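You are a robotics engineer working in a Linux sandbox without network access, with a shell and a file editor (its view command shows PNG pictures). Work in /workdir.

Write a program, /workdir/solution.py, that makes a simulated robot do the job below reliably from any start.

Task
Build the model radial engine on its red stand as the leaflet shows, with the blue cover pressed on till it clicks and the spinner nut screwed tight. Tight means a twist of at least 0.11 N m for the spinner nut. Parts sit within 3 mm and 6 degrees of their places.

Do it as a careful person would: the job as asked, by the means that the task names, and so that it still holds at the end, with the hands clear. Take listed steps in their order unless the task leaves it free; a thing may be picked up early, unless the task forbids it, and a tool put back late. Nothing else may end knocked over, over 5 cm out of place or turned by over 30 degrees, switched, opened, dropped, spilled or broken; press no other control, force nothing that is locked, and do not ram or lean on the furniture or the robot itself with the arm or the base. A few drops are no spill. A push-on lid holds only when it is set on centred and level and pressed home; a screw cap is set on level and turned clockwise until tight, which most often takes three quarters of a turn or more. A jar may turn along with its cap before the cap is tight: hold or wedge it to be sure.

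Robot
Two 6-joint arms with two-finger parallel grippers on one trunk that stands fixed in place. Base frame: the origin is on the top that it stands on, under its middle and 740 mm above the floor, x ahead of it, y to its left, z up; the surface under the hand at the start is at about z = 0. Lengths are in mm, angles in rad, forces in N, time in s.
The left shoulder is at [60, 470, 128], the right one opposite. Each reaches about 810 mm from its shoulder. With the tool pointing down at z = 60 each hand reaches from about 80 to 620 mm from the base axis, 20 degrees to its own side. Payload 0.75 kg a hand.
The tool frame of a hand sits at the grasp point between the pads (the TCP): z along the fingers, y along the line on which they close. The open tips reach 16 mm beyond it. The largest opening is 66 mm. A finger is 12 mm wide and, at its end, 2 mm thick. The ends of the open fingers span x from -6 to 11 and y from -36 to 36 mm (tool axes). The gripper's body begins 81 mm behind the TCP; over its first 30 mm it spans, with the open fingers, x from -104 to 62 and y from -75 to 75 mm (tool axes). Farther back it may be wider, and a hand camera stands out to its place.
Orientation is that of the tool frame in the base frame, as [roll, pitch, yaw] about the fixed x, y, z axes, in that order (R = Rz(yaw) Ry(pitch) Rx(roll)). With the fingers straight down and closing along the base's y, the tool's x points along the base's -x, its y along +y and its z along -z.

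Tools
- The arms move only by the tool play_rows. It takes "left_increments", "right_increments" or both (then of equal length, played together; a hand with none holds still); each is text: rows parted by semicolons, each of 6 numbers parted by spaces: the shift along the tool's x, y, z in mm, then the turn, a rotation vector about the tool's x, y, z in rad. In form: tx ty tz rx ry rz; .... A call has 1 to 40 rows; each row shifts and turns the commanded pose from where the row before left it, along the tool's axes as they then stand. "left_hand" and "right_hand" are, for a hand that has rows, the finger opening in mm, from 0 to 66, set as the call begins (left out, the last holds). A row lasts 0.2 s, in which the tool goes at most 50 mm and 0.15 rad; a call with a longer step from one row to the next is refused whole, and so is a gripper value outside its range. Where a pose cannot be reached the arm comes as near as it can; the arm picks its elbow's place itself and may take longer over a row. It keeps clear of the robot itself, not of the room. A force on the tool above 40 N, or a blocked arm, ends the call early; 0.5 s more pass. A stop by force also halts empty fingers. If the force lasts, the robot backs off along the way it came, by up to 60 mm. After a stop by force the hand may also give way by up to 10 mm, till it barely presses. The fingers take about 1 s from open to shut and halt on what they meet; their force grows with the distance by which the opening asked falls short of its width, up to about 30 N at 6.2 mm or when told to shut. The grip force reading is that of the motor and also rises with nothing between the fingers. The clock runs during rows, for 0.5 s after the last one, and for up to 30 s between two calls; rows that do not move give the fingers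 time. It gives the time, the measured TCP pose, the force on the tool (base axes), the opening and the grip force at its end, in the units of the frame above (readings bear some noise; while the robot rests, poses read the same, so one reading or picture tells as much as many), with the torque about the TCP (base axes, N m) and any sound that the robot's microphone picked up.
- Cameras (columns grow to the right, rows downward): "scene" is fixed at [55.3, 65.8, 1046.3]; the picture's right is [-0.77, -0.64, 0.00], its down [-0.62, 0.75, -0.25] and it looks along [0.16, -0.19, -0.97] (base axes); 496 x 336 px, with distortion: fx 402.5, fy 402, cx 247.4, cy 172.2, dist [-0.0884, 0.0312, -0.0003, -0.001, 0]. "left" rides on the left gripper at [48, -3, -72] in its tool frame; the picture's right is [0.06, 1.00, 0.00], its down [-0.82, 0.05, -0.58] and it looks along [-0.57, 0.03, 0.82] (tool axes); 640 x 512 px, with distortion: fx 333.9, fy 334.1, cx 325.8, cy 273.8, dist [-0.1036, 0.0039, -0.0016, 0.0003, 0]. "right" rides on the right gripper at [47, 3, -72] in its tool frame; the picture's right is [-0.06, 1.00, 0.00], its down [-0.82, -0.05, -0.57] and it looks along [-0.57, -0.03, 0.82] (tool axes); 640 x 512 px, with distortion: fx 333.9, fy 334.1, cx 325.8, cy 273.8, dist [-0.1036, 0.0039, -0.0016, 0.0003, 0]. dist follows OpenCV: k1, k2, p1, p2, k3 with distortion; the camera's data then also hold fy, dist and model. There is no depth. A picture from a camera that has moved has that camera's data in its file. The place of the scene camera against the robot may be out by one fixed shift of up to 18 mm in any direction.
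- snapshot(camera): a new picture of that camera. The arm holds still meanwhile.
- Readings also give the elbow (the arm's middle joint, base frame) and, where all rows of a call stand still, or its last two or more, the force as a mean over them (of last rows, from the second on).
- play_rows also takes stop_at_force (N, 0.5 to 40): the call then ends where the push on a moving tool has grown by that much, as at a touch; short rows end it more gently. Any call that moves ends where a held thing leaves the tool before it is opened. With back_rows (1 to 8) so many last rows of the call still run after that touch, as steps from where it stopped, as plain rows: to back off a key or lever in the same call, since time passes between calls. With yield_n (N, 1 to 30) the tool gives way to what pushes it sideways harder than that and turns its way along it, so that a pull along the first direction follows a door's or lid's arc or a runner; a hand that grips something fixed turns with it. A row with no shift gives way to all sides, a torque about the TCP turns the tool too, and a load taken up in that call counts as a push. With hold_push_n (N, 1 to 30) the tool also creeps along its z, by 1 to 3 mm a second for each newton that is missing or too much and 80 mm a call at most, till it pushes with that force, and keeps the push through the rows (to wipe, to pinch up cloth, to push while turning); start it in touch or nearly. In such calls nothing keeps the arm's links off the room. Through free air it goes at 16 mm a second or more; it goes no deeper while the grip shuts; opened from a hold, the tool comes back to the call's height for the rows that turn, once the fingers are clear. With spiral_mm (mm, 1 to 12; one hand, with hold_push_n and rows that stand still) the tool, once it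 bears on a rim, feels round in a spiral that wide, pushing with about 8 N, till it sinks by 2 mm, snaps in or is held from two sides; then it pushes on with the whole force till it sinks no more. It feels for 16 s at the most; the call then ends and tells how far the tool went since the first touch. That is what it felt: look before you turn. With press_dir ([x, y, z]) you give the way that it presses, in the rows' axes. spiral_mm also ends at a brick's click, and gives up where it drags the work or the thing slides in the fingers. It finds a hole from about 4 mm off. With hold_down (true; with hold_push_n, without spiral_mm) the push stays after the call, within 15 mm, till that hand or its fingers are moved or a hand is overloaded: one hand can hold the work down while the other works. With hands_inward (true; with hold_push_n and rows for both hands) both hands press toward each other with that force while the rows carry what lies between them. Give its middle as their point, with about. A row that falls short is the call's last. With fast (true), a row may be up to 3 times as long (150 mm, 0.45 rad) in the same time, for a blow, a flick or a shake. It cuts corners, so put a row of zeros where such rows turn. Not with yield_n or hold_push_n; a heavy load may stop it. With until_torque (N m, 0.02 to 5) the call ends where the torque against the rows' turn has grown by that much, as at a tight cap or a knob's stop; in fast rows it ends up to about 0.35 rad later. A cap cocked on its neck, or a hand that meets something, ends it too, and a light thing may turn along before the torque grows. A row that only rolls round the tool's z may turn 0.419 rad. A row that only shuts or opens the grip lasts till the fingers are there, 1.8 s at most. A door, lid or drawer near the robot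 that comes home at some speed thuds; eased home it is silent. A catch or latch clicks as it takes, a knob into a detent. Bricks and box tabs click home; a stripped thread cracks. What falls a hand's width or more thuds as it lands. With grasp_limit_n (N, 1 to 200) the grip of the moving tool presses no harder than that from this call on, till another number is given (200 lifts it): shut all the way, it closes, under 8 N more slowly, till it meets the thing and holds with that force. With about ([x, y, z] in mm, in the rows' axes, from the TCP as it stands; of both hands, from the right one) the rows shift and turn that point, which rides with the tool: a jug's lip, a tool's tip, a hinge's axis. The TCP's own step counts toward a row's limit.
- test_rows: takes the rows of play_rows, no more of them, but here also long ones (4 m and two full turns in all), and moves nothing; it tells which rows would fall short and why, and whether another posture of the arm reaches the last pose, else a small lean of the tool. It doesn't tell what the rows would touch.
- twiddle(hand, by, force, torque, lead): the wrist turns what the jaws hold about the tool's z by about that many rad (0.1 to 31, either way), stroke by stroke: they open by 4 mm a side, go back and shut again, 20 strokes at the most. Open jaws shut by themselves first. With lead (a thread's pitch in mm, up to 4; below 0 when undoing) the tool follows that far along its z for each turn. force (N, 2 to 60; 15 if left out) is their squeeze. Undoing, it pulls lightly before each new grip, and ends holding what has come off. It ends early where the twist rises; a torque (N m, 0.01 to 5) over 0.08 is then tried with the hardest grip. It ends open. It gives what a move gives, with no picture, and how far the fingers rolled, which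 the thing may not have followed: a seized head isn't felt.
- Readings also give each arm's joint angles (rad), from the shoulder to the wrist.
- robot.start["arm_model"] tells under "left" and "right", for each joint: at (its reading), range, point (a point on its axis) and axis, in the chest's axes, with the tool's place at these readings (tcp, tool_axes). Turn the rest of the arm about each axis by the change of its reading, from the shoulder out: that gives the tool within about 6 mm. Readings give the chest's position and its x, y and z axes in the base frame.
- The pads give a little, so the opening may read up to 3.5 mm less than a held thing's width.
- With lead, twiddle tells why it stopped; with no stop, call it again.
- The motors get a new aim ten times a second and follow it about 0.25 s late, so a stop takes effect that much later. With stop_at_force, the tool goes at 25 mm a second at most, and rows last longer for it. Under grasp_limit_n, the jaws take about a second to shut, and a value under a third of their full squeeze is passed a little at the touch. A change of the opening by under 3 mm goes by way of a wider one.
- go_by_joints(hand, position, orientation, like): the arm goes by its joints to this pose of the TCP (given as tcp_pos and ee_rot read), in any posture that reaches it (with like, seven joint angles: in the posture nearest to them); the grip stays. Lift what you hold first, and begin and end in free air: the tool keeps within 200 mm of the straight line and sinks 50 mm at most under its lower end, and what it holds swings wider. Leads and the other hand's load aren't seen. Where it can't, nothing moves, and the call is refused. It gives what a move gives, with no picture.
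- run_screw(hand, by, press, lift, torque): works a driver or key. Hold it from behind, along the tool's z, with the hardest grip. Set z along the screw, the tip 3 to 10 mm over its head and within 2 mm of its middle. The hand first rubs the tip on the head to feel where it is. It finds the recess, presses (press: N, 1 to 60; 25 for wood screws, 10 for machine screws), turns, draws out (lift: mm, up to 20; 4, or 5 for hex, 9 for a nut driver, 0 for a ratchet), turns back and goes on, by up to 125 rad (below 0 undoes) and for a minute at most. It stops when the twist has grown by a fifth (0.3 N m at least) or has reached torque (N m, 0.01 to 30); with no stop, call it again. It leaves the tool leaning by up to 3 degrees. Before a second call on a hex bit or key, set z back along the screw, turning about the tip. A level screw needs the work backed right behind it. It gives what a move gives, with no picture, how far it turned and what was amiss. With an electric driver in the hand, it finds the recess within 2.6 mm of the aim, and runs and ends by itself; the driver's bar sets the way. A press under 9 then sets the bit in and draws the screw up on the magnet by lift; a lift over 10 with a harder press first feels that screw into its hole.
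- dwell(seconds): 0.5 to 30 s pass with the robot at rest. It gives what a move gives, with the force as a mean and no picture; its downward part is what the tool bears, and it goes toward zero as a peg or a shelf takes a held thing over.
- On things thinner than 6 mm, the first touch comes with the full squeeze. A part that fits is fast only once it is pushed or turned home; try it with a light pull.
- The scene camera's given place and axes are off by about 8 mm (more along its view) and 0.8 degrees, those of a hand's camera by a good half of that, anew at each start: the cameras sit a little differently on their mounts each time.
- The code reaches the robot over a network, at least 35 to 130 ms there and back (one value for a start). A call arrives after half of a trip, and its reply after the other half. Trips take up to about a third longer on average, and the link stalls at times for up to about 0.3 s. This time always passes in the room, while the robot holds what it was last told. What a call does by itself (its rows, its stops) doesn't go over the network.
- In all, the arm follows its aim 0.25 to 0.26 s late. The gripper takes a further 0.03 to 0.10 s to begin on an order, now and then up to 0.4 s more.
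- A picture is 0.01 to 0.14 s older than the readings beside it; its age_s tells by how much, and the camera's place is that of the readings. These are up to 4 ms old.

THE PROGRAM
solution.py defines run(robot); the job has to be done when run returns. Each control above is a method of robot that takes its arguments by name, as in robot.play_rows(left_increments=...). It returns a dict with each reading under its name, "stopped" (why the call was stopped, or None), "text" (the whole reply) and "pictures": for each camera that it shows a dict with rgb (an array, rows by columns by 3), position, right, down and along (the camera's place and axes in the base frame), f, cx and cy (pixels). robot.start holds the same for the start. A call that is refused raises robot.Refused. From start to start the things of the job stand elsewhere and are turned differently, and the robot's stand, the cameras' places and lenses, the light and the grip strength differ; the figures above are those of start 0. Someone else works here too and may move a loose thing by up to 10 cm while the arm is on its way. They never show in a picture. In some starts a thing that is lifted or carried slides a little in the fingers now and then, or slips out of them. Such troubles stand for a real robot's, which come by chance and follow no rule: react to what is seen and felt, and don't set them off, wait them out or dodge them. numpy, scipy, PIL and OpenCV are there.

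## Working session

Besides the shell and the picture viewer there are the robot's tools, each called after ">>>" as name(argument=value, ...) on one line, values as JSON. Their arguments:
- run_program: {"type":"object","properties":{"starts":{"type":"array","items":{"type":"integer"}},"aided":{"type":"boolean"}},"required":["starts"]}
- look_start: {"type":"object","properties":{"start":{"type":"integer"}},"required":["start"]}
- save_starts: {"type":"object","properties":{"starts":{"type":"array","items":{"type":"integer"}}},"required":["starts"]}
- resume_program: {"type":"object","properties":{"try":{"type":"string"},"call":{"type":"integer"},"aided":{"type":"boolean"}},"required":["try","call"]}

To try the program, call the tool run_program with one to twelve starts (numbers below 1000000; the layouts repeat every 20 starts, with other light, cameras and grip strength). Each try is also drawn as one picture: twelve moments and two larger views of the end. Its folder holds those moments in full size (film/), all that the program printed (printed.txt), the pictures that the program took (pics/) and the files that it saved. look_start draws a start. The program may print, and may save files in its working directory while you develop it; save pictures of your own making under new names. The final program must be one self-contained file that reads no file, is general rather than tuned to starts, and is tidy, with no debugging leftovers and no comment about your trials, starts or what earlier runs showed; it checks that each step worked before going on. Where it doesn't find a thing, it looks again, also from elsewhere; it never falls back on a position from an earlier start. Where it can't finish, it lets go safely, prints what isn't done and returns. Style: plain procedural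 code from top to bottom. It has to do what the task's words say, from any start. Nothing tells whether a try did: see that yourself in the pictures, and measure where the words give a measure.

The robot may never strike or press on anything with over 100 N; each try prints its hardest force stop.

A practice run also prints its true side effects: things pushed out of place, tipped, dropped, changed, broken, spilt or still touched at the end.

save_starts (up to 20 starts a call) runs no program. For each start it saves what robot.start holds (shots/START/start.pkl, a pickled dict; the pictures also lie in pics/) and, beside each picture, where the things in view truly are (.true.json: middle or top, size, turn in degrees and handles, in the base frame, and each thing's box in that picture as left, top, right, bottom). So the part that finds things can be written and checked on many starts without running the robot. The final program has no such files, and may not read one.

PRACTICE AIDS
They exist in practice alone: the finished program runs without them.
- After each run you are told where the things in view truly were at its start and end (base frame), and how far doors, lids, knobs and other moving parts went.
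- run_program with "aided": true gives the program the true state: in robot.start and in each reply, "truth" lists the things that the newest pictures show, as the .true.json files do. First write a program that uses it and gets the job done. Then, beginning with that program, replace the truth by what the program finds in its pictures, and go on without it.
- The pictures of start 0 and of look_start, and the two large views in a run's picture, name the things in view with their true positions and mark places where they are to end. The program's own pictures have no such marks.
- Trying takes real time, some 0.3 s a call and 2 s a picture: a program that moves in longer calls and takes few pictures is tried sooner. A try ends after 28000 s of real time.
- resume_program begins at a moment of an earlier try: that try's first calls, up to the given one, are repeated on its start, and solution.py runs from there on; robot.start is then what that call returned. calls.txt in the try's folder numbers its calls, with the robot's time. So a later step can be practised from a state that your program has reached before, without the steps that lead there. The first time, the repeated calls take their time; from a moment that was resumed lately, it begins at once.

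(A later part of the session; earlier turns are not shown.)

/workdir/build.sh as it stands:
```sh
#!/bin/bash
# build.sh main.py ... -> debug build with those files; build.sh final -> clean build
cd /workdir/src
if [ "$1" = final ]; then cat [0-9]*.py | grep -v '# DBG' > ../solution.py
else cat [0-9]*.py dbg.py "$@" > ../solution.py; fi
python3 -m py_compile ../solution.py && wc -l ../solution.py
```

```bash
cd /workdir; for f in 55_survey 75_nut; do grep -v '# DBG' src/$f.py; done
```

```text
# ---------------------------------------------------------------- calibration

MODEL_GUESS = np.r_[np.zeros(6), .015, 350, 0, 0, np.zeros(8)]
MODEL_SPREAD = np.r_[.03, .015, .015, .06, .04, .04, .008, 150, 150, 1.5, 4, 4, 5, .005, .005, .005, .004, .007]


def set_model(arm, x):
    arm.model = x
    arm.zero, arm.flex, arm.stand = x[:6], x[6], x[7:10]
    arm.mount = nudged(arm.given_mount, x[10:16])
    arm.base = shift(*arm.shoulder - arm.stand) @ turn(*x[16:]) @ shift(*-arm.shoulder)


def whitener(weight, least):
    return np.linalg.inv(np.linalg.cholesky(np.linalg.inv(weight) + np.diag(np.square(least))))


def fit_model(arm):
    """Joint zeros, flex, the stand's place and the camera's seat, from the measured camera poses."""
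    q = np.array([s.q for s in arm.sightings])
    seen = np.array([s.camera for s in arm.sightings])
    whiten = np.array([whitener(s.weight, np.r_[np.where(s.sure, .4, 30), .4, .0015, .0015, .0015]) for s in arm.sightings])

    def misfit(x):
        set_model(arm, x)
        tips = arm.tips.whiten @ difference(arm.mount @ arm.tips.pose, np.eye(4)) if arm.tips else []
        return np.r_[(whiten @ difference(seen, tool_at(arm, q) @ arm.mount)[..., None]).ravel(), tips, (x - MODEL_GUESS) / MODEL_SPREAD]

    arm.drift = np.zeros(6)
    fit = least_squares(misfit, arm.model, x_scale=MODEL_SPREAD, loss='soft_l1', f_scale=2., max_nfev=40)
    misfit(fit.x)


def learn_from(arm, pic):
    """Measure a picture's camera pose from the mat, and fit the arm's model to it. False if the mat doesn't tell it."""
    first = len(arm.sightings) < 3
    fit = camera_from_grid(pic, first)
    if fit is None or fit.share < .75:
        return False
    for reach in (200, 20) if first else (20,):
        squares, leads = squares_off(pic, fit.camera, reach)
        fit.camera = shift(*-squares) @ fit.camera
    if leads.min() < 10 * first:
        return False
    colour = np.median(pic.rgb[green(pic) * pic.free > 0], 0)
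    arm.sightings.append(Bag(q=pic.q, camera=fit.camera, weight=fit.weight, sure=leads > 45, colour=colour))
    arm.green = np.median([s.colour for s in arm.sightings], 0)
    fit_model(arm)
    return True


def learn_fingertips(arm, pictures):
    """Pin the camera's seat down by the open fingers, which stand out in the mean of many pictures."""
    mean = Bag(rgb=sum(np.float32(pic.rgb) for pic in pictures) / len(pictures), K=arm.lens.K, dist=arm.lens.dist,
               camera=arm.mount, free=np.ones(arm.lens.size, np.uint8))
    develop(arm, mean)
    fit = fit_shape(Bag(kind=S.kinds.fingertips, held=False), np.eye(4), [mean], near(np.eye(4), 2, 1), (12, 7, 4, 2.5), among=[])
    if fit.match > .3:
        arm.tips = Bag(pose=inv(arm.mount) @ fit.pose, whiten=whitener(fit.weight, [.1, .1, .1, .004, .02, .003]))
        fit_model(arm)


# ---------------------------------------------------------------- looking around

SIGHT = np.array([-np.sin(17 * DEG), 0, np.cos(17 * DEG)])
STANCES = np.array([upright(yaw * DEG, lean * DEG) @ turn(x=roll * DEG)
                    for yaw in range(0, 360, 20) for lean in (-20, -5, 10, 25) for roll in (-20, 0, 20)])


def viewpoints(arm, target, distance):
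    """Joint angles at which the hand's camera sees target from that far, clear of the fingers."""
    T = STANCES.copy()
    T[:, :3, 3] = target - T[:, :3, :3] @ (arm.mount[:3, 3] + distance * SIGHT)
    q = joints_for(arm, T)
    return q[within_reach(arm, T, q)]


def novelty(q, earlier):
    return np.min([norm((q - e) * [1, 1, 1, 1, 1, .4]) for e in earlier] + [np.full(len(q), 1.2)], 0)


def go_to_best(arm, options, merit):
    """Travel to the best of many joint angles that is free. False if none is."""
    for q in options[np.argsort(-merit)][:60]:
        if clearance(arm, tool_at(arm, q), OPEN) > 10 and route(arm, q, OPEN):
            travel(arm, q, OPEN)
            return True
    return False


def covered(arm, camera, places):
    """Which places a camera sees well, or each of many cameras."""
    to = camera[..., None, :3, 3] - places
    free = sample(past_fingers(arm, OPEN), project(arm.lens, places, camera)) > 0
    engine = norm(places[:, :2] + to[..., :2] * (45 / to[..., 2:])) < 50
    return free & ~engine & (norm(to) < 420) & (unit(to)[..., 2] > .68)


def survey(arm, places, pictures, take, distance=300):
    """Add pictures until nearly every place is in two of them."""
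    for _ in range(9):
        seen = sum((covered(arm, pic.camera, places) for pic in pictures), np.zeros(len(places)))
        want = np.maximum(2 - seen, 0) ** 2
        if want.sum() <= .1 * len(places):
            break
        options = np.vstack([viewpoints(arm, target, distance) for target in RANDOM.choice(places, 8, p=want / want.sum())])
        gain = covered(arm, tool_at(arm, options) @ arm.mount, places) @ want
        merit = gain * (.3 + novelty(options, [pic.q for pic in pictures])) / (8 + norm(options - arm.q))
        if not gain.any() or not go_to_best(arm, options, merit):
            break
        pictures.append(take(arm))
    return pictures


def work_area(arm):
    """Places on this arm's half of the table."""
    x, y = np.meshgrid(np.arange(70, 580, 25.), np.arange(-20, 430, 25.) * arm.side)
    X = np.c_[x.ravel(), y.ravel(), np.full(x.size, 15.)] - arm.stand
    return X[(off_furniture(X, arm.stand) > 10) & (norm(X[:, :2]) > STAND_RADIUS)]


def study(arm):
    pic = snapshot(arm)
    learn_from(arm, pic)
    return pic


def get_bearings(arm):
    """Calibrate an arm on the mat while it looks over its half of the table. Gives the pictures."""
    pictures, tried = [], []
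    while len(pictures) < 3:
        options = viewpoints(arm, [0, 15 * arm.side, STAND_TOP], 310)
        merit = novelty(options, tried) - .15 * norm(options - arm.q) - .8 * tilt(tool_at(arm, options))
        if len(tried) == 9 or not go_to_best(arm, options, merit):
            raise Trouble('the %s camera does not find the red stand on its mat' % arm.name)
        tried.append(arm.q)
        pic = snapshot(arm)
        if learn_from(arm, pic):
            pictures.append(pic)
    learn_fingertips(arm, survey(arm, work_area(arm), pictures, study))
    for pic in pictures:
        place_by_model(arm, pic)
        place_by_grid(arm, pic)
        develop(arm, pic)
    return pictures


def nearer_arm():
    return min(S.arms, key=lambda arm: norm((arm.shoulder - arm.stand - S.engine.pose[:3, 3])[:2]))


def take_turn(arm):
    """Get the other arm out of the way."""
    for other in S.arms:
        if other is not arm and norm(other.q - other.home) > .15:
            travel(other, other.home)


def take_stock():
    """Calibrate both arms and find the parts."""
    pictures = []
    for arm in S.arms:
        take_turn(arm)
        pictures += get_bearings(arm)
    places = np.vstack([work_area(arm) for arm in S.arms])
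    for name in ('exhaust', 'propeller', 'cover', 'ignition', 'cylinder', 'nut', 'housing', 'spacer'):
        for thing in S.parts[name]:
            thing.pose = None
        find(S.parts[name], pictures, places)
    S.views = [Bag(camera=pic.camera, K=pic.K, dist=pic.dist, names=pic.names) for pic in pictures]


def search_table(thing, middle, reach):
    """Look for a part on the table and the board, within reach of a place."""
    for arm in sorted(S.arms, key=lambda arm: norm(arm.shoulder - arm.stand - middle)):
        places = work_area(arm)
        places = places[norm((places - middle)[:, :2]) < reach]
        if thing.pose is None and len(places):
            take_turn(arm)
            pictures = survey(arm, places, [], look, 260)
            for pic in pictures:
                blank_engine(pic)
            if pictures:
                find([thing], pictures, places, odd=True)


def search_engine(thing):
    """Look for a part on the engine, from several sides."""
    arm, pictures = nearer_arm(), []
    take_turn(arm)
    options = viewpoints(arm, S.engine.pose[:3, 3] + 65 * UP, 170 + .7 * thing.kind.radius)
    sides = unit((tool_at(arm, options) @ arm.mount)[:, :3, 3] - 65 * UP)
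    merit = sides[:, 2] - .02 * norm(options - arm.q)
    while len(pictures) < 3 and go_to_best(arm, options, merit):
        pictures.append(look(arm))
        check_engine(pictures[-1])
        merit = merit - np.exp(-(norm(sides - unit(pictures[-1].camera[:3, 3] - 65 * UP)) / .5) ** 2)
    if pictures:
        find_on_engine(thing, pictures)


def search(thing):
    """Look for a part: around where it was last, on the engine if that is near there, and then all over the table."""
    if thing.last is not None:
        search_table(thing, thing.last, 130)
        if thing.pose is None and norm(thing.last[:2]) < STAND_RADIUS + thing.kind.radius + 40:
            search_engine(thing)
    search_table(thing, np.zeros(3) if thing.last is None else thing.last, np.inf)
    if thing.pose is None:
        raise Trouble('the %s is nowhere to be seen' % thing.kind.name)


def lose(thing):
    thing.last, thing.pose, thing.held = thing.pose[:3, 3], None, False


# ---------------------------------------------------------------- tightening

NUT_HOME, PITCH = 127.3, 1.
NUT_WIDTH, NUT_OPENING, STROKE = 25.5, 37., 2.7
TIGHT, WRIST_DRAG = .11, .05  # N m
SNUG, FIRM, SOLID = .7 * TIGHT, 1.25 * TIGHT, 2 * TIGHT
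GRIP_POINT = np.array([0, 0, 13.])


def round_shaft(arm, height, roll):
    """The tool pose with the fingertips round the shaft at this height: upright, or leaning as little as the arm needs."""
    x, y = S.engine.pose[:2, 3]
    axis = np.cross(UP, unit((arm.shoulder - arm.stand - [x, y, 0]) * [1, 1, 0]))
    for lean in np.arange(0, 20, .25) * DEG:
        q = joints_for(arm, shift(x, y, height) @ turn(*axis * lean) @ upright() @ shift(z=-FINGERTIP[2]))
        if q[2] > .79:
            break
    return tool_at(arm, np.r_[q[:5], roll])


def press_cover():
    """Press the seated cover home with a fingertip on either side of its flange."""
    arm, flange = nearer_arm(), S.kinds.ignition.seat[2, 3]
    take_turn(arm)
    roll = joints_for(arm, S.engine.pose @ shift(z=flange) @ upright(np.pi / 2 * -arm.side) @ TIP)[5]
    travel(arm, joints_for(arm, round_shaft(arm, SHAFT_TOP + HOVER, roll)), 53)
    check_engine(look(arm))
    glide(arm, round_shaft(arm, flange + 16, roll), 6)
    settle(arm, round_shaft(arm, flange + 16, roll), 1.5, 4, 2 * DEG)
    plunge(arm, round_shaft(arm, flange, roll), FINGERTIP)
    snap_on(arm, FINGERTIP)
    glide(arm, round_shaft(arm, SHAFT_TOP + HOVER, roll), 6)
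    if not S.cover_fast:
        raise Trouble('the blue cover does not click')


def roll_to(arm, angle):
    """Turn the last joint alone."""
    last = np.linspace(arm.aim[5], angle, int(abs(angle - arm.aim[5]) / .41) + 2)[1:]
    return play(arm, [np.r_[arm.aim[:5], a] for a in last], rest=1)


def centre_on_nut(arm, height, roll):
    """Bring the open fingers round the shaft, their tips to this height."""
    settle(arm, round_shaft(arm, height, arm.q[5]), 3, 8, 3 * DEG, GRIP_POINT)
    roll_to(arm, roll)
    T = round_shaft(arm, height, roll)
    for _ in range(5):
        settle(arm, T, 2.5, 1.5, 1 * DEG, GRIP_POINT)
        line_up(arm, GRIP_POINT, apply(T, GRIP_POINT), .45)
        if norm(apply(tool_at(arm), GRIP_POINT) - apply(T, GRIP_POINT)) < 2.8:
            return
    raise Trouble('the fingers do not get round the nut')


def nut_height(arm):
    """The height of the nut's underside, from a picture."""
    nut = S.parts['nut'][0]
    for _ in range(2):
        pic = look(arm)
        check_engine(pic)
        fit = refit(nut, pic, (.4, .4, 3), (1, 1, 1))
        if fit.good:
            height = (inv(S.engine.pose) @ fit.pose)[2, 3]
            nut.pose = S.engine.pose @ shift(z=height)
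            return height
        roll_to(arm, -np.sign(arm.q[5]) * 1.2)
    nut.done = False
    lose(nut)
    raise Trouble('the nut is not on the shaft')


def spin_down(arm, high, low):
    """Run the nut down from one height to another with a light grip, in long strokes."""
    count = int((high - low) / PITCH * np.pi / STROKE) + 1
    roll = (high - low) / PITCH * np.pi / count
    for level in np.linspace(high, low, count + 1)[1:]:
        centre_on_nut(arm, level - .5, -roll)
        set_grip(arm, 0, 3, grasp_limit_n=6)
        if abs(arm.width - NUT_WIDTH) < 2:
            roll_to(arm, roll)
        set_grip(arm, NUT_OPENING, 2)


def wrench(arm, height):
    """A short stroke with the full grip, pressing so that the stand stays. Gives the twist that the nut has stood up to."""
    centre_on_nut(arm, height + 1.5, -.8)
    set_grip(arm, 0, 4, grasp_limit_n=200)
    bear_down(arm, 4, GRIP_POINT)
    twists = [0., 0.]
    while min(twists[-8:]) < SNUG and min(twists[-2:]) < SOLID and abs(arm.width - NUT_WIDTH) < 2:
        end, step = (1.2, .04) if twists[-1] > SNUG else (.8, .12)
        if arm.aim[5] > end or not roll_to(arm, arm.aim[5] + step):
            break
        twists.append((arm.twist + STIFFNESS[5] * (arm.aim[5] - arm.q[5]) / 1000) / 2 - WRIST_DRAG)
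    relax(arm)
    set_grip(arm, NUT_OPENING, 2)
    return sorted(twists[-8:])[-2]


def tighten():
    """Long light strokes till the nut is nearly home, for they would drag the stand there; then short hard ones,
    till it is solid or has been firm in two of them."""
    nut, arm = S.parts['nut'][0], nearer_arm()
    mount('nut')
    take_turn(arm)
    height = (inv(S.engine.pose) @ nut.pose)[2, 3]
    travel(arm, joints_for(arm, round_shaft(arm, SHAFT_TOP + HOVER, 0)), NUT_OPENING)
    nut_height(arm)
    glide(arm, round_shaft(arm, height + 22, 0), 6)
    centre_on_nut(arm, height + 22, 0)
    glide(arm, round_shaft(arm, height, 0), 4)
    if nut_height(arm) > nut.kind.seat[2, 3] - 1.3:
        spin_down(arm, nut.kind.seat[2, 3], NUT_HOME + .5)
    twists = [0., 0.]
    for _ in range(18):
        height = nut_height(arm) - .7
        if height > NUT_HOME + 2.5:
            spin_down(arm, height, NUT_HOME + 1.3)
        else:
            twists.append(wrench(arm, max(height, NUT_HOME)))
        if twists[-1] > SOLID or sorted(twists)[-2] > FIRM:
            print('The nut has stood up to a twist of %.2f N m.' % max(twists))
            return glide(arm, round_shaft(arm, SHAFT_TOP + HOVER, arm.q[5]), 6)
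    raise Trouble('the nut does not get tight')


def propeller_off(arm):
    """By what angle the propeller stands off its line in the leaflet, from a picture."""
    propeller, pic = S.parts['propeller'][0], look(arm)
    check_engine(pic)
    fit = refit(propeller, pic, (.6, .6, 1), (1, 1, 10))
    if not fit.good:
        raise Trouble('the propeller does not show on the shaft')
    propeller.pose = fit.pose
    return wrap(heading(fit.pose) - heading(S.engine.pose) - np.pi / 2, np.pi)


def straighten():
    """Push the propeller's nearer blade round to its line with the side of an open finger."""
    arm = nearer_arm()

    def astride(angle, aside, height):
        return S.engine.pose @ turn(z=angle + arm.side * np.pi / 2) @ shift(90, aside, height) @ upright(np.pi) @ TIP

    for _ in range(4):
        travel(arm, joints_for(arm, astride(0, 0, 170)), OPEN)
        off = propeller_off(arm)
        if abs(off) < 2.5 * DEG:
            return
        glide(arm, astride(off, 0, 135), 7)
        glide(arm, astride(off, 0, 106), 5)
        glide(arm, astride(off, -21 * np.sign(off) * .8, 106), 4)
        glide(arm, astride(0, -21.5 * np.sign(off), 106), 2.5, rest=2)
        glide(arm, astride(0, 0, 106), 5)
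        glide(arm, astride(0, 0, 170), 7)
    raise Trouble('the propeller does not stand as in the leaflet')
```

```bash
cd /workdir; ./build.sh final; cp solution.py dev/final_v2.py; md5sum solution.py
```

```text
2317 ../solution.py
edaacd862f97450eaff4c994a311e1df  solution.py
```

>>> run_program(starts=[281,283,286,287,288,289,290,291,294,295,296,300], aided=false)

```text
start 281: the program ran to its end; ended at 1026 s after 621 calls; force stops 0; side effects: none; picture: runs/044_start281/film.png
truly, at the start (base frame, mm): exhaust ring middle [401.0, -146.0, 23.0], turned -90.0 degrees; finned cylinder middle [154.0, 258.0, 14.0], turned -74.0 degrees; finned cylinder middle [372.0, 245.0, 26.0], turned 99.0 degrees; finned cylinder middle [172.0, 193.0, 18.0], turned -162.0 degrees; finned cylinder middle [240.0, 368.0, 14.0], turned -131.0 degrees; finned cylinder middle [462.0, 203.0, 25.0], turned -70.0 degrees; finned cylinder middle [372.0, 177.0, 25.0], turned 165.0 degrees; finned cylinder middle [472.0, 352.0, 14.0], turned -40.0 degrees; ignition ring middle [289.0, -182.0, 23.0], turned -90.0 degrees; gear housing middle [170.0, 45.0, 9.0], turned 40.0 degrees; wooden propeller middle [159.0, -127.0, 6.0], turned -87.0 degrees; hub spacer middle [223.0, -78.0, 22.0], turned -90.0 degrees; blue cover middle [293.0, -86.0, 28.0], turned -90.0 degrees; spinner nut middle [223.0, -134.0, 30.0], turned -90.0 degrees; crankcase middle [373.0, 50.0, 73.0], turned -90.0 degrees; engine project board middle [335.0, 50.0, 13.0], turned -90.0 degrees
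truly, at the end (base frame, mm): exhaust ring middle [373.0, 50.0, 38.0], turned 93.0 degrees; finned cylinder middle [406.0, 92.0, 59.0], turned 51.0 degrees; finned cylinder middle [325.0, 73.0, 59.0], turned 154.0 degrees; finned cylinder middle [361.0, -2.0, 59.0], turned -103.0 degrees; finned cylinder middle [361.0, 102.0, 59.0], turned 103.0 degrees; finned cylinder middle [325.0, 27.0, 59.0], turned -154.0 degrees; finned cylinder middle [427.0, 50.0, 59.0], turned 0.0 degrees; finned cylinder middle [406.0, 8.0, 59.0], turned -52.0 degrees; ignition ring middle [373.0, 50.0, 78.0], turned -169.0 degrees; gear housing middle [373.0, 50.0, 96.0], turned 167.0 degrees; wooden propeller middle [373.0, 50.0, 113.0], turned -90.0 degrees; hub spacer middle [373.0, 50.0, 123.0], turned 22.0 degrees; blue cover middle [373.0, 50.0, 77.0], turned -119.0 degrees; spinner nut middle [373.0, 50.0, 139.0], turned -70.0 degrees; red tape gun middle [369.0, -506.0, 29.0], turned 10.0 degrees; address label middle [360.0, -690.0, 75.0], turned -90.0 degrees
The nut has stood up to a twist of 0.23 N m.
The engine is built.

start 283: the program ran to its end; ended at 1161 s after 734 calls; force stops 0; side effects: none; picture: runs/044_start283/film.png
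truly, at the start (base frame, mm): exhaust ring middle [401.0, -196.0, 23.0], turned -90.0 degrees; finned cylinder middle [435.0, 140.0, 25.0], turned -15.0 degrees; finned cylinder middle [458.0, 333.0, 14.0], turned -86.0 degrees; finned cylinder middle [378.0, 246.0, 26.0], turned -134.0 degrees; finned cylinder middle [509.0, 267.0, 14.0], turned 12.0 degrees; finned cylinder middle [177.0, -31.0, 14.0], turned -100.0 degrees; finned cylinder middle [308.0, 168.0, 27.0], turned -35.0 degrees; finned cylinder middle [259.0, 310.0, 14.0], turned -123.0 degrees; ignition ring middle [289.0, -232.0, 23.0], turned -90.0 degrees; gear housing middle [161.0, -203.0, 9.0], turned 51.0 degrees; wooden propeller middle [188.0, 165.0, 13.0], turned -91.0 degrees; hub spacer middle [223.0, -128.0, 22.0], turned -90.0 degrees; blue cover middle [293.0, -136.0, 28.0], turned -90.0 degrees; spinner nut middle [223.0, -184.0, 30.0], turned -90.0 degrees; crankcase middle [373.0, 0.0, 73.0], turned -90.0 degrees; engine project board middle [335.0, 0.0, 13.0], turned -90.0 degrees
truly, at the end (base frame, mm): exhaust ring middle [373.0, -1.0, 38.0], turned 30.0 degrees; finned cylinder middle [361.0, -53.0, 59.0], turned -103.0 degrees; finned cylinder middle [407.0, 41.0, 59.0], turned 51.0 degrees; finned cylinder middle [362.0, 52.0, 59.0], turned 103.0 degrees; finned cylinder middle [325.0, 23.0, 59.0], turned 154.0 degrees; finned cylinder middle [325.0, -23.0, 59.0], turned -155.0 degrees; finned cylinder middle [407.0, -43.0, 59.0], turned -52.0 degrees; finned cylinder middle [427.0, -1.0, 59.0], turned 0.0 degrees; ignition ring middle [373.0, 0.0, 78.0], turned -53.0 degrees; gear housing middle [373.0, -1.0, 96.0], turned 145.0 degrees; wooden propeller middle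 [373.0, -1.0, 113.0], turned -90.0 degrees; hub spacer middle [373.0, -1.0, 123.0], turned 21.0 degrees; blue cover middle [373.0, -1.0, 77.0], turned 15.0 degrees; spinner nut middle [373.0, -1.0, 139.0], turned -113.0 degrees; red tape gun middle [369.0, -556.0, 29.0], turned 10.0 degrees; address label middle [360.0, -740.0, 75.0], turned -90.0 degrees
truly, parts that move: brown carton left top flap turns from 90 (shut) to 0 (open) degrees: 0 at the start, 0 to 0 on the way, 0 at the end; brown carton left wall turns from 90 (shut) to 0 (open) degrees: 2 at the start, 2 to 2 on the way, 2 at the end
The nut has stood up to a twist of 0.18 N m.
The engine is built.

start 286: the program ran to its end; ended at 1024 s after 650 calls; force stops 0; side effects: none; picture: runs/044_start286/film.png
truly, at the start (base frame, mm): exhaust ring middle [401.0, -146.0, 23.0], turned -90.0 degrees; finned cylinder middle [161.0, 230.0, 14.0], turned -11.0 degrees; finned cylinder middle [427.0, 184.0, 25.0], turned 167.0 degrees; finned cylinder middle [317.0, 208.0, 25.0], turned 73.0 degrees; finned cylinder middle [217.0, 353.0, 18.0], turned 119.0 degrees; finned cylinder middle [467.0, 375.0, 14.0], turned 162.0 degrees; finned cylinder middle [172.0, 142.0, 14.0], turned -102.0 degrees; finned cylinder middle [348.0, 367.0, 14.0], turned 28.0 degrees; ignition ring middle [289.0, -182.0, 23.0], turned -90.0 degrees; gear housing middle [175.0, -48.0, 9.0], turned 135.0 degrees; wooden propeller middle [231.0, 98.0, 24.0], turned -90.0 degrees; hub spacer middle [223.0, -78.0, 22.0], turned -90.0 degrees; blue cover middle [309.0, -264.0, 10.0], turned 53.0 degrees; spinner nut middle [223.0, -134.0, 30.0], turned -90.0 degrees; crankcase middle [373.0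, 50.0, 73.0], turned -90.0 degrees; engine project board middle [335.0, 50.0, 13.0], turned -90.0 degrees
truly, at the end (base frame, mm): exhaust ring middle [373.0, 50.0, 38.0], turned 90.0 degrees; finned cylinder middle [427.0, 49.0, 59.0], turned 0.0 degrees; finned cylinder middle [362.0, 102.0, 59.0], turned 102.0 degrees; finned cylinder middle [406.0, 8.0, 59.0], turned -52.0 degrees; finned cylinder middle [361.0, -2.0, 59.0], turned -103.0 degrees; finned cylinder middle [325.0, 74.0, 59.0], turned 154.0 degrees; finned cylinder middle [325.0, 27.0, 59.0], turned -155.0 degrees; finned cylinder middle [407.0, 91.0, 59.0], turned 51.0 degrees; ignition ring middle [373.0, 50.0, 78.0], turned -120.0 degrees; gear housing middle [373.0, 50.0, 96.0], turned -51.0 degrees; wooden propeller middle [373.0, 50.0, 113.0], turned -91.0 degrees; hub spacer middle [373.0, 50.0, 123.0], turned -123.0 degrees; blue cover middle [373.0, 50.0, 77.0], turned -136.0 degrees; spinner nut middle [373.0, 50.0, 139.0], turned -134.0 degrees; red tape gun middle [369.0, -506.0, 29.0], turned 10.0 degrees; address label middle [360.0, -690.0, 75.0], turned -90.0 degrees
Trying again: the finned cylinder is not where it was
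The nut has stood up to a twist of 0.22 N m.
The engine is built.

start 287: the program ran to its end; ended at 1042 s after 686 calls; force stops 0; side effects: none; picture: runs/044_start287/film.png
truly, at the start (base frame, mm): exhaust ring middle [401.0, -146.0, 23.0], turned -90.0 degrees; finned cylinder middle [369.0, 342.0, 21.0], turned 110.0 degrees; finned cylinder middle [314.0, 208.0, 26.0], turned -37.0 degrees; finned cylinder middle [188.0, 346.0, 14.0], turned 40.0 degrees; finned cylinder middle [381.0, 150.0, 25.0], turned -4.0 degrees; finned cylinder middle [159.0, 169.0, 14.0], turned 17.0 degrees; finned cylinder middle [518.0, 321.0, 14.0], turned -178.0 degrees; finned cylinder middle [457.0, 189.0, 25.0], turned -90.0 degrees; ignition ring middle [289.0, -182.0, 23.0], turned -90.0 degrees; gear housing middle [159.0, 81.0, 9.0], turned 51.0 degrees; wooden propeller middle [231.0, 98.0, 24.0], turned -90.0 degrees; hub spacer middle [223.0, -78.0, 22.0], turned -90.0 degrees; blue cover middle [360.0, -269.0, 10.0], turned -130.0 degrees; spinner nut middle [223.0, -134.0, 30.0], turned -90.0 degrees; crankcase middle [373.0, 50.0, 73.0], turned -90.0 degrees; engine project board middle [335.0, 50.0, 13.0], turned -90.0 degrees
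truly, at the end (base frame, mm): exhaust ring middle [373.0, 50.0, 38.0], turned 89.0 degrees; finned cylinder middle [360.0, -2.0, 59.0], turned -104.0 degrees; finned cylinder middle [406.0, 91.0, 59.0], turned 51.0 degrees; finned cylinder middle [324.0, 27.0, 59.0], turned -155.0 degrees; finned cylinder middle [362.0, 102.0, 59.0], turned 102.0 degrees; finned cylinder middle [426.0, 49.0, 59.0], turned -1.0 degrees; finned cylinder middle [325.0, 74.0, 59.0], turned 153.0 degrees; finned cylinder middle [406.0, 8.0, 59.0], turned -52.0 degrees; ignition ring middle [373.0, 50.0, 78.0], turned -97.0 degrees; gear housing middle [373.0, 49.0, 96.0], turned -155.0 degrees; wooden propeller middle [372.0, 49.0, 113.0], turned -91.0 degrees; hub spacer middle [373.0, 50.0, 123.0], turned -147.0 degrees; blue cover middle [373.0, 50.0, 77.0], turned 107.0 degrees; spinner nut middle [373.0, 50.0, 139.0], turned -88.0 degrees; red tape gun middle [369.0, -506.0, 29.0], turned 10.0 degrees; address label middle [360.0, -690.0, 75.0], turned -90.0 degrees
The nut has stood up to a twist of 0.23 N m.
The engine is built.

start 288: the program ran to its end; ended at 1014 s after 644 calls; force stops 0; side effects: none; picture: runs/044_start288/film.png
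truly, at the start (base frame, mm): exhaust ring middle [351.0, -146.0, 23.0], turned -90.0 degrees; finned cylinder middle [240.0, 208.0, 26.0], turned -73.0 degrees; finned cylinder middle [301.0, 172.0, 25.0], turned -140.0 degrees; finned cylinder middle [191.0, 286.0, 25.0], turned 120.0 degrees; finned cylinder middle [103.0, 121.0, 14.0], turned -78.0 degrees; finned cylinder middle [329.0, 291.0, 25.0], turned 167.0 degrees; finned cylinder middle [202.0, 367.0, 14.0], turned -26.0 degrees; finned cylinder middle [122.0, 275.0, 14.0], turned -107.0 degrees; ignition ring middle [239.0, -182.0, 23.0], turned -90.0 degrees; gear housing middle [144.0, -269.0, 9.0], turned -133.0 degrees; wooden propeller middle [181.0, 98.0, 24.0], turned -90.0 degrees; hub spacer middle [173.0, -78.0, 22.0], turned -90.0 degrees; blue cover middle [243.0, -86.0, 28.0], turned -90.0 degrees; spinner nut middle [173.0, -134.0, 30.0], turned -90.0 degrees; crankcase middle [323.0, 50.0, 73.0], turned -90.0 degrees; engine project board middle [285.0, 50.0, 13.0], turned -90.0 degrees
truly, at the end (base frame, mm): exhaust ring middle [322.0, 50.0, 38.0], turned 91.0 degrees; finned cylinder middle [310.0, -2.0, 59.0], turned -104.0 degrees; finned cylinder middle [355.0, 8.0, 59.0], turned -52.0 degrees; finned cylinder middle [274.0, 74.0, 59.0], turned 154.0 degrees; finned cylinder middle [356.0, 91.0, 59.0], turned 51.0 degrees; finned cylinder middle [311.0, 102.0, 59.0], turned 102.0 degrees; finned cylinder middle [376.0, 49.0, 59.0], turned -1.0 degrees; finned cylinder middle [274.0, 27.0, 59.0], turned -155.0 degrees; ignition ring middle [322.0, 50.0, 78.0], turned 80.0 degrees; gear housing middle [322.0, 50.0, 96.0], turned 37.0 degrees; wooden propeller middle [322.0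, 50.0, 113.0], turned -91.0 degrees; hub spacer middle [322.0, 50.0, 123.0], turned 43.0 degrees; blue cover middle [322.0, 50.0, 77.0], turned -76.0 degrees; spinner nut middle [322.0, 50.0, 139.0], turned 56.0 degrees; red tape gun middle [319.0, -506.0, 29.0], turned 10.0 degrees; address label middle [310.0, -690.0, 75.0], turned -90.0 degrees
Trying again: the finned cylinder is not where it was
Trying again: the fingers did not get round the finned cylinder
The nut has stood up to a twist of 0.23 N m.
The engine is built.

start 289: the program ran to its end; ended at 1000 s after 637 calls; force stops 0; side effects: none; picture: runs/044_start289/film.png
truly, at the start (base frame, mm): exhaust ring middle [401.0, -146.0, 23.0], turned -90.0 degrees; finned cylinder middle [242.0, 364.0, 14.0], turned -106.0 degrees; finned cylinder middle [381.0, 370.0, 14.0], turned -60.0 degrees; finned cylinder middle [262.0, 116.0, 25.0], turned 84.0 degrees; finned cylinder middle [219.0, 248.0, 25.0], turned -80.0 degrees; finned cylinder middle [428.0, 164.0, 25.0], turned 88.0 degrees; finned cylinder middle [181.0, 358.0, 14.0], turned -109.0 degrees; finned cylinder middle [152.0, 239.0, 14.0], turned -88.0 degrees; ignition ring middle [289.0, -182.0, 23.0], turned -90.0 degrees; gear housing middle [259.0, -258.0, 9.0], turned -158.0 degrees; wooden propeller middle [136.0, 65.0, 6.0], turned -71.0 degrees; hub spacer middle [223.0, -78.0, 22.0], turned -90.0 degrees; blue cover middle [142.0, -168.0, 10.0], turned -167.0 degrees; spinner nut middle [223.0, -134.0, 30.0], turned -90.0 degrees; crankcase middle [373.0, 50.0, 73.0], turned -90.0 degrees; engine project board middle [335.0, 50.0, 13.0], turned -90.0 degrees
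truly, at the end (base frame, mm): exhaust ring middle [373.0, 50.0, 38.0], turned 87.0 degrees; finned cylinder middle [361.0, -3.0, 59.0], turned -103.0 degrees; finned cylinder middle [427.0, 50.0, 59.0], turned 0.0 degrees; finned cylinder middle [325.0, 26.0, 59.0], turned -154.0 degrees; finned cylinder middle [407.0, 8.0, 59.0], turned -52.0 degrees; finned cylinder middle [362.0, 102.0, 59.0], turned 103.0 degrees; finned cylinder middle [325.0, 73.0, 59.0], turned 154.0 degrees; finned cylinder middle [407.0, 91.0, 59.0], turned 51.0 degrees; ignition ring middle [373.0, 50.0, 78.0], turned -96.0 degrees; gear housing middle [373.0, 50.0, 96.0], turned 53.0 degrees; wooden propeller middle [374.0, 50.0, 113.0], turned 90.0 degrees; hub spacer middle [373.0, 50.0, 123.0], turned -19.0 degrees; blue cover middle [373.0, 50.0, 77.0], turned -30.0 degrees; spinner nut middle [373.0, 50.0, 139.0], turned -123.0 degrees; red tape gun middle [369.0, -506.0, 29.0], turned 10.0 degrees; address label middle [360.0, -690.0, 75.0], turned -90.0 degrees
truly, parts that move: brown carton left top flap turns from 90 (shut) to 0 (open) degrees: 0 at the start, 0 to 0 on the way, 0 at the end
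The nut has stood up to a twist of 0.24 N m.
The engine is built.

start 290: the program ran to its end; ended at 1048 s after 670 calls; force stops 1, the hardest at 40 N; side effects: none; picture: runs/044_start290/film.png
truly, at the start (base frame, mm): exhaust ring middle [401.0, -146.0, 23.0], turned -90.0 degrees; finned cylinder middle [422.0, 354.0, 18.0], turned 57.0 degrees; finned cylinder middle [345.0, 370.0, 14.0], turned 55.0 degrees; finned cylinder middle [144.0, 207.0, 14.0], turned -77.0 degrees; finned cylinder middle [224.0, 381.0, 14.0], turned -58.0 degrees; finned cylinder middle [473.0, 272.0, 25.0], turned -81.0 degrees; finned cylinder middle [174.0, 286.0, 14.0], turned -89.0 degrees; finned cylinder middle [291.0, 194.0, 25.0], turned -166.0 degrees; ignition ring middle [289.0, -182.0, 23.0], turned -90.0 degrees; gear housing middle [402.0, -252.0, 9.0], turned 52.0 degrees; wooden propeller middle [231.0, 98.0, 24.0], turned -90.0 degrees; hub spacer middle [223.0, -78.0, 22.0], turned -90.0 degrees; blue cover middle [129.0, -135.0, 10.0], turned 77.0 degrees; spinner nut middle [223.0, -134.0, 30.0], turned -90.0 degrees; crankcase middle [373.0, 50.0, 73.0], turned -90.0 degrees; engine project board middle [335.0, 50.0, 13.0], turned -90.0 degrees
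truly, at the end (base frame, mm): exhaust ring middle [372.0, 50.0, 38.0], turned 94.0 degrees; finned cylinder middle [325.0, 74.0, 59.0], turned 154.0 degrees; finned cylinder middle [426.0, 50.0, 59.0], turned 0.0 degrees; finned cylinder middle [406.0, 92.0, 59.0], turned 51.0 degrees; finned cylinder middle [361.0, 102.0, 59.0], turned 102.0 degrees; finned cylinder middle [360.0, -2.0, 59.0], turned -103.0 degrees; finned cylinder middle [324.0, 27.0, 59.0], turned -155.0 degrees; finned cylinder middle [405.0, 8.0, 59.0], turned -52.0 degrees; ignition ring middle [373.0, 50.0, 78.0], turned -177.0 degrees; gear housing middle [373.0, 50.0, 96.0], turned -169.0 degrees; wooden propeller middle [372.0, 50.0, 113.0], turned -90.0 degrees; hub spacer middle [372.0, 50.0, 123.0], turned -118.0 degrees; blue cover middle [373.0, 50.0, 77.0], turned 163.0 degrees; spinner nut middle [373.0, 50.0, 139.0], turned -17.0 degrees; red tape gun middle [369.0, -506.0, 29.0], turned 10.0 degrees; address label middle [360.0, -690.0, 75.0], turned -90.0 degrees
truly, parts that move: brown carton left top flap turns from 90 (shut) to 0 (open) degrees: 0 at the start, 0 to 0 on the way, 0 at the end
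The nut has stood up to a twist of 0.21 N m.
The engine is built.

start 291: the program ran to its end; ended at 1143 s after 678 calls; force stops 0; side effects: none; picture: runs/044_start291/film.png
truly, at the start (base frame, mm): exhaust ring middle [401.0, -146.0, 23.0], turned -90.0 degrees; finned cylinder middle [424.0, 354.0, 18.0], turned 124.0 degrees; finned cylinder middle [196.0, 361.0, 14.0], turned -153.0 degrees; finned cylinder middle [278.0, 363.0, 14.0], turned 26.0 degrees; finned cylinder middle [463.0, 179.0, 25.0], turned 100.0 degrees; finned cylinder middle [516.0, 305.0, 14.0], turned -152.0 degrees; finned cylinder middle [269.0, 191.0, 25.0], turned 53.0 degrees; finned cylinder middle [248.0, 111.0, 25.0], turned 115.0 degrees; ignition ring middle [289.0, -182.0, 23.0], turned -90.0 degrees; gear housing middle [255.0, -250.0, 9.0], turned -87.0 degrees; wooden propeller middle [140.0, 76.0, 6.0], turned -76.0 degrees; hub spacer middle [223.0, -78.0, 22.0], turned -90.0 degrees; blue cover middle [248.0, 4.0, 21.0], turned 171.0 degrees; spinner nut middle [223.0, -134.0, 30.0], turned -90.0 degrees; crankcase middle [373.0, 50.0, 73.0], turned -90.0 degrees; engine project board middle [335.0, 50.0, 13.0], turned -90.0 degrees
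truly, at the end (base frame, mm): exhaust ring middle [373.0, 50.0, 38.0], turned 93.0 degrees; finned cylinder middle [361.0, -2.0, 59.0], turned -103.0 degrees; finned cylinder middle [361.0, 102.0, 59.0], turned 103.0 degrees; finned cylinder middle [427.0, 50.0, 59.0], turned 0.0 degrees; finned cylinder middle [407.0, 92.0, 59.0], turned 51.0 degrees; finned cylinder middle [325.0, 27.0, 59.0], turned -155.0 degrees; finned cylinder middle [406.0, 8.0, 59.0], turned -52.0 degrees; finned cylinder middle [325.0, 73.0, 59.0], turned 154.0 degrees; ignition ring middle [373.0, 50.0, 78.0], turned -158.0 degrees; gear housing middle [373.0, 50.0, 96.0], turned 33.0 degrees; wooden propeller middle [373.0, 50.0, 113.0], turned -90.0 degrees; hub spacer middle [373.0, 51.0, 123.0], turned -66.0 degrees; blue cover middle [373.0, 50.0, 77.0], turned 142.0 degrees; spinner nut middle [373.0, 50.0, 139.0], turned -72.0 degrees; red tape gun middle [369.0, -506.0, 29.0], turned 10.0 degrees; address label middle [360.0, -690.0, 75.0], turned -90.0 degrees
The nut has stood up to a twist of 0.20 N m.
The engine is built.

start 294: the program ran to its end; ended at 1106 s after 670 calls; force stops 0; side effects: none; picture: runs/044_start294/film.png
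truly, at the start (base frame, mm): exhaust ring middle [351.0, -246.0, 23.0], turned -90.0 degrees; finned cylinder middle [272.0, 180.0, 25.0], turned 120.0 degrees; finned cylinder middle [413.0, 130.0, 25.0], turned 112.0 degrees; finned cylinder middle [451.0, 216.0, 14.0], turned 92.0 degrees; finned cylinder middle [118.0, 150.0, 14.0], turned 113.0 degrees; finned cylinder middle [396.0, 275.0, 14.0], turned 97.0 degrees; finned cylinder middle [290.0, 269.0, 14.0], turned 11.0 degrees; finned cylinder middle [398.0, 65.0, 25.0], turned -172.0 degrees; ignition ring middle [239.0, -282.0, 23.0], turned -90.0 degrees; gear housing middle [122.0, -244.0, 9.0], turned 54.0 degrees; wooden propeller middle [181.0, -2.0, 24.0], turned -90.0 degrees; hub spacer middle [173.0, -178.0, 22.0], turned -90.0 degrees; blue cover middle [287.0, -374.0, 10.0], turned -119.0 degrees; spinner nut middle [173.0, -234.0, 30.0], turned -90.0 degrees; crankcase middle [323.0, -50.0, 73.0], turned -90.0 degrees; engine project board middle [285.0, -50.0, 13.0], turned -90.0 degrees
truly, at the end (base frame, mm): exhaust ring middle [323.0, -49.0, 38.0], turned 32.0 degrees; finned cylinder middle [275.0, -73.0, 59.0], turned -154.0 degrees; finned cylinder middle [311.0, -102.0, 59.0], turned -103.0 degrees; finned cylinder middle [275.0, -26.0, 59.0], turned 154.0 degrees; finned cylinder middle [356.0, -91.0, 59.0], turned -52.0 degrees; finned cylinder middle [311.0, 3.0, 59.0], turned 103.0 degrees; finned cylinder middle [377.0, -50.0, 59.0], turned 0.0 degrees; finned cylinder middle [357.0, -8.0, 59.0], turned 51.0 degrees; ignition ring middle [323.0, -49.0, 78.0], turned 113.0 degrees; gear housing middle [323.0, -49.0, 96.0], turned 49.0 degrees; wooden propeller middle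 [323.0, -49.0, 113.0], turned -90.0 degrees; hub spacer middle [323.0, -50.0, 123.0], turned -98.0 degrees; blue cover middle [323.0, -49.0, 77.0], turned 4.0 degrees; spinner nut middle [323.0, -49.0, 139.0], turned -92.0 degrees; red tape gun middle [319.0, -606.0, 29.0], turned 10.0 degrees; address label middle [310.0, -790.0, 75.0], turned -90.0 degrees
The nut has stood up to a twist of 0.21 N m.
The engine is built.

start 295: the program ran to its end; ended at 1141 s after 706 calls; force stops 1, the hardest at 40 N; side effects: none; picture: runs/044_start295/film.png
truly, at the start (base frame, mm): exhaust ring middle [401.0, -146.0, 23.0], turned -90.0 degrees; finned cylinder middle [238.0, 346.0, 18.0], turned 61.0 degrees; finned cylinder middle [487.0, 352.0, 14.0], turned -156.0 degrees; finned cylinder middle [171.0, 79.0, 14.0], turned -64.0 degrees; finned cylinder middle [358.0, 368.0, 14.0], turned -161.0 degrees; finned cylinder middle [330.0, 155.0, 25.0], turned 156.0 degrees; finned cylinder middle [171.0, 165.0, 14.0], turned -109.0 degrees; finned cylinder middle [193.0, 347.0, 20.0], turned 112.0 degrees; ignition ring middle [289.0, -182.0, 23.0], turned -90.0 degrees; gear housing middle [186.0, -247.0, 9.0], turned -4.0 degrees; wooden propeller middle [231.0, 98.0, 24.0], turned -90.0 degrees; hub spacer middle [223.0, -78.0, 22.0], turned -90.0 degrees; blue cover middle [293.0, -86.0, 28.0], turned -90.0 degrees; spinner nut middle [223.0, -134.0, 30.0], turned -90.0 degrees; crankcase middle [373.0, 50.0, 73.0], turned -90.0 degrees; engine project board middle [335.0, 50.0, 13.0], turned -90.0 degrees
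truly, at the end (base frame, mm): exhaust ring middle [373.0, 50.0, 38.0], turned 88.0 degrees; finned cylinder middle [324.0, 27.0, 59.0], turned -155.0 degrees; finned cylinder middle [407.0, 91.0, 59.0], turned 51.0 degrees; finned cylinder middle [406.0, 8.0, 59.0], turned -52.0 degrees; finned cylinder middle [361.0, 102.0, 59.0], turned 102.0 degrees; finned cylinder middle [426.0, 49.0, 59.0], turned 0.0 degrees; finned cylinder middle [361.0, -2.0, 59.0], turned -103.0 degrees; finned cylinder middle [325.0, 73.0, 59.0], turned 154.0 degrees; ignition ring middle [373.0, 50.0, 78.0], turned -110.0 degrees; gear housing middle [373.0, 50.0, 96.0], turned -151.0 degrees; wooden propeller middle [373.0, 50.0, 113.0], turned -90.0 degrees; hub spacer middle [373.0, 50.0, 123.0], turned -9.0 degrees; blue cover middle [373.0, 50.0, 77.0], turned -134.0 degrees; spinner nut middle [373.0, 50.0, 139.0], turned -129.0 degrees; red tape gun middle [369.0, -506.0, 29.0], turned 10.0 degrees; address label middle [360.0, -690.0, 75.0], turned -90.0 degrees
The nut has stood up to a twist of 0.26 N m.
The engine is built.

start 296: the program ran to its end; ended at 1140 s after 723 calls; force stops 0; side effects: none; picture: runs/044_start296/film.png
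truly, at the start (base frame, mm): exhaust ring middle [401.0, -246.0, 23.0], turned -90.0 degrees; finned cylinder middle [386.0, 264.0, 14.0], turned -34.0 degrees; finned cylinder middle [405.0, 126.0, 27.0], turned -145.0 degrees; finned cylinder middle [242.0, 194.0, 25.0], turned -2.0 degrees; finned cylinder middle [155.0, 127.0, 12.0], turned 33.0 degrees; finned cylinder middle [240.0, 259.0, 14.0], turned 27.0 degrees; finned cylinder middle [472.0, 258.0, 14.0], turned -20.0 degrees; finned cylinder middle [159.0, 7.0, 14.0], turned 107.0 degrees; ignition ring middle [289.0, -282.0, 23.0], turned -90.0 degrees; gear housing middle [155.0, -206.0, 9.0], turned 68.0 degrees; wooden propeller middle [231.0, -2.0, 24.0], turned -90.0 degrees; hub spacer middle [223.0, -178.0, 22.0], turned -90.0 degrees; blue cover middle [293.0, -186.0, 28.0], turned -90.0 degrees; spinner nut middle [223.0, -234.0, 30.0], turned -90.0 degrees; crankcase middle [373.0, -50.0, 73.0], turned -90.0 degrees; engine project board middle [335.0, -50.0, 13.0], turned -90.0 degrees
truly, at the end (base frame, mm): exhaust ring middle [374.0, -50.0, 38.0], turned 28.0 degrees; finned cylinder middle [407.0, -92.0, 59.0], turned -52.0 degrees; finned cylinder middle [325.0, -26.0, 59.0], turned 154.0 degrees; finned cylinder middle [362.0, 2.0, 59.0], turned 103.0 degrees; finned cylinder middle [325.0, -73.0, 59.0], turned -155.0 degrees; finned cylinder middle [407.0, -8.0, 59.0], turned 51.0 degrees; finned cylinder middle [361.0, -102.0, 59.0], turned -103.0 degrees; finned cylinder middle [427.0, -50.0, 59.0], turned 0.0 degrees; ignition ring middle [374.0, -50.0, 78.0], turned -162.0 degrees; gear housing middle [374.0, -50.0, 96.0], turned 96.0 degrees; wooden propeller middle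 [373.0, -50.0, 113.0], turned 90.0 degrees; hub spacer middle [374.0, -50.0, 123.0], turned 85.0 degrees; blue cover middle [373.0, -50.0, 77.0], turned -67.0 degrees; spinner nut middle [373.0, -50.0, 139.0], turned -161.0 degrees; red tape gun middle [369.0, -606.0, 29.0], turned 10.0 degrees; address label middle [360.0, -790.0, 75.0], turned -90.0 degrees
The nut has stood up to a twist of 0.22 N m.
The engine is built.

start 300: the program ran to its end; ended at 1203 s after 810 calls; force stops 0; side effects: none; picture: runs/044_start300/film.png
truly, at the start (base frame, mm): exhaust ring middle [401.0, -246.0, 23.0], turned -90.0 degrees; finned cylinder middle [384.0, 72.0, 25.0], turned 124.0 degrees; finned cylinder middle [424.0, 163.0, 25.0], turned -12.0 degrees; finned cylinder middle [346.0, 150.0, 25.0], turned 77.0 degrees; finned cylinder middle [173.0, 22.0, 14.0], turned -78.0 degrees; finned cylinder middle [456.0, 100.0, 25.0], turned 46.0 degrees; finned cylinder middle [299.0, 50.0, 25.0], turned -177.0 degrees; finned cylinder middle [166.0, -124.0, 12.0], turned -90.0 degrees; ignition ring middle [289.0, -282.0, 23.0], turned -90.0 degrees; gear housing middle [194.0, -344.0, 15.0], turned 57.0 degrees; wooden propeller middle [185.0, 220.0, 12.0], turned -87.0 degrees; hub spacer middle [223.0, -178.0, 22.0], turned -90.0 degrees; blue cover middle [293.0, -186.0, 28.0], turned -90.0 degrees; spinner nut middle [223.0, -234.0, 30.0], turned -90.0 degrees; crankcase middle [373.0, -50.0, 73.0], turned -90.0 degrees; engine project board middle [335.0, -50.0, 13.0], turned -90.0 degrees
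truly, at the end (base frame, mm): exhaust ring middle [373.0, -49.0, 38.0], turned 90.0 degrees; finned cylinder middle [362.0, 4.0, 59.0], turned 102.0 degrees; finned cylinder middle [360.0, -101.0, 59.0], turned -104.0 degrees; finned cylinder middle [407.0, -8.0, 59.0], turned 50.0 degrees; finned cylinder middle [405.0, -91.0, 59.0], turned -53.0 degrees; finned cylinder middle [325.0, -24.0, 59.0], turned 153.0 degrees; finned cylinder middle [426.0, -50.0, 59.0], turned -1.0 degrees; finned cylinder middle [324.0, -71.0, 59.0], turned -156.0 degrees; ignition ring middle [373.0, -49.0, 78.0], turned -126.0 degrees; gear housing middle [372.0, -49.0, 96.0], turned -103.0 degrees; wooden propeller middle [373.0, -48.0, 113.0], turned 89.0 degrees; hub spacer middle [372.0, -49.0, 123.0], turned -174.0 degrees; blue cover middle [373.0, -49.0, 77.0], turned 156.0 degrees; spinner nut middle [373.0, -49.0, 139.0], turned -13.0 degrees; red tape gun middle [369.0, -606.0, 29.0], turned 10.0 degrees; address label middle [360.0, -790.0, 75.0], turned -90.0 degrees
The nut has stood up to a twist of 0.21 N m.
The engine is built.
```

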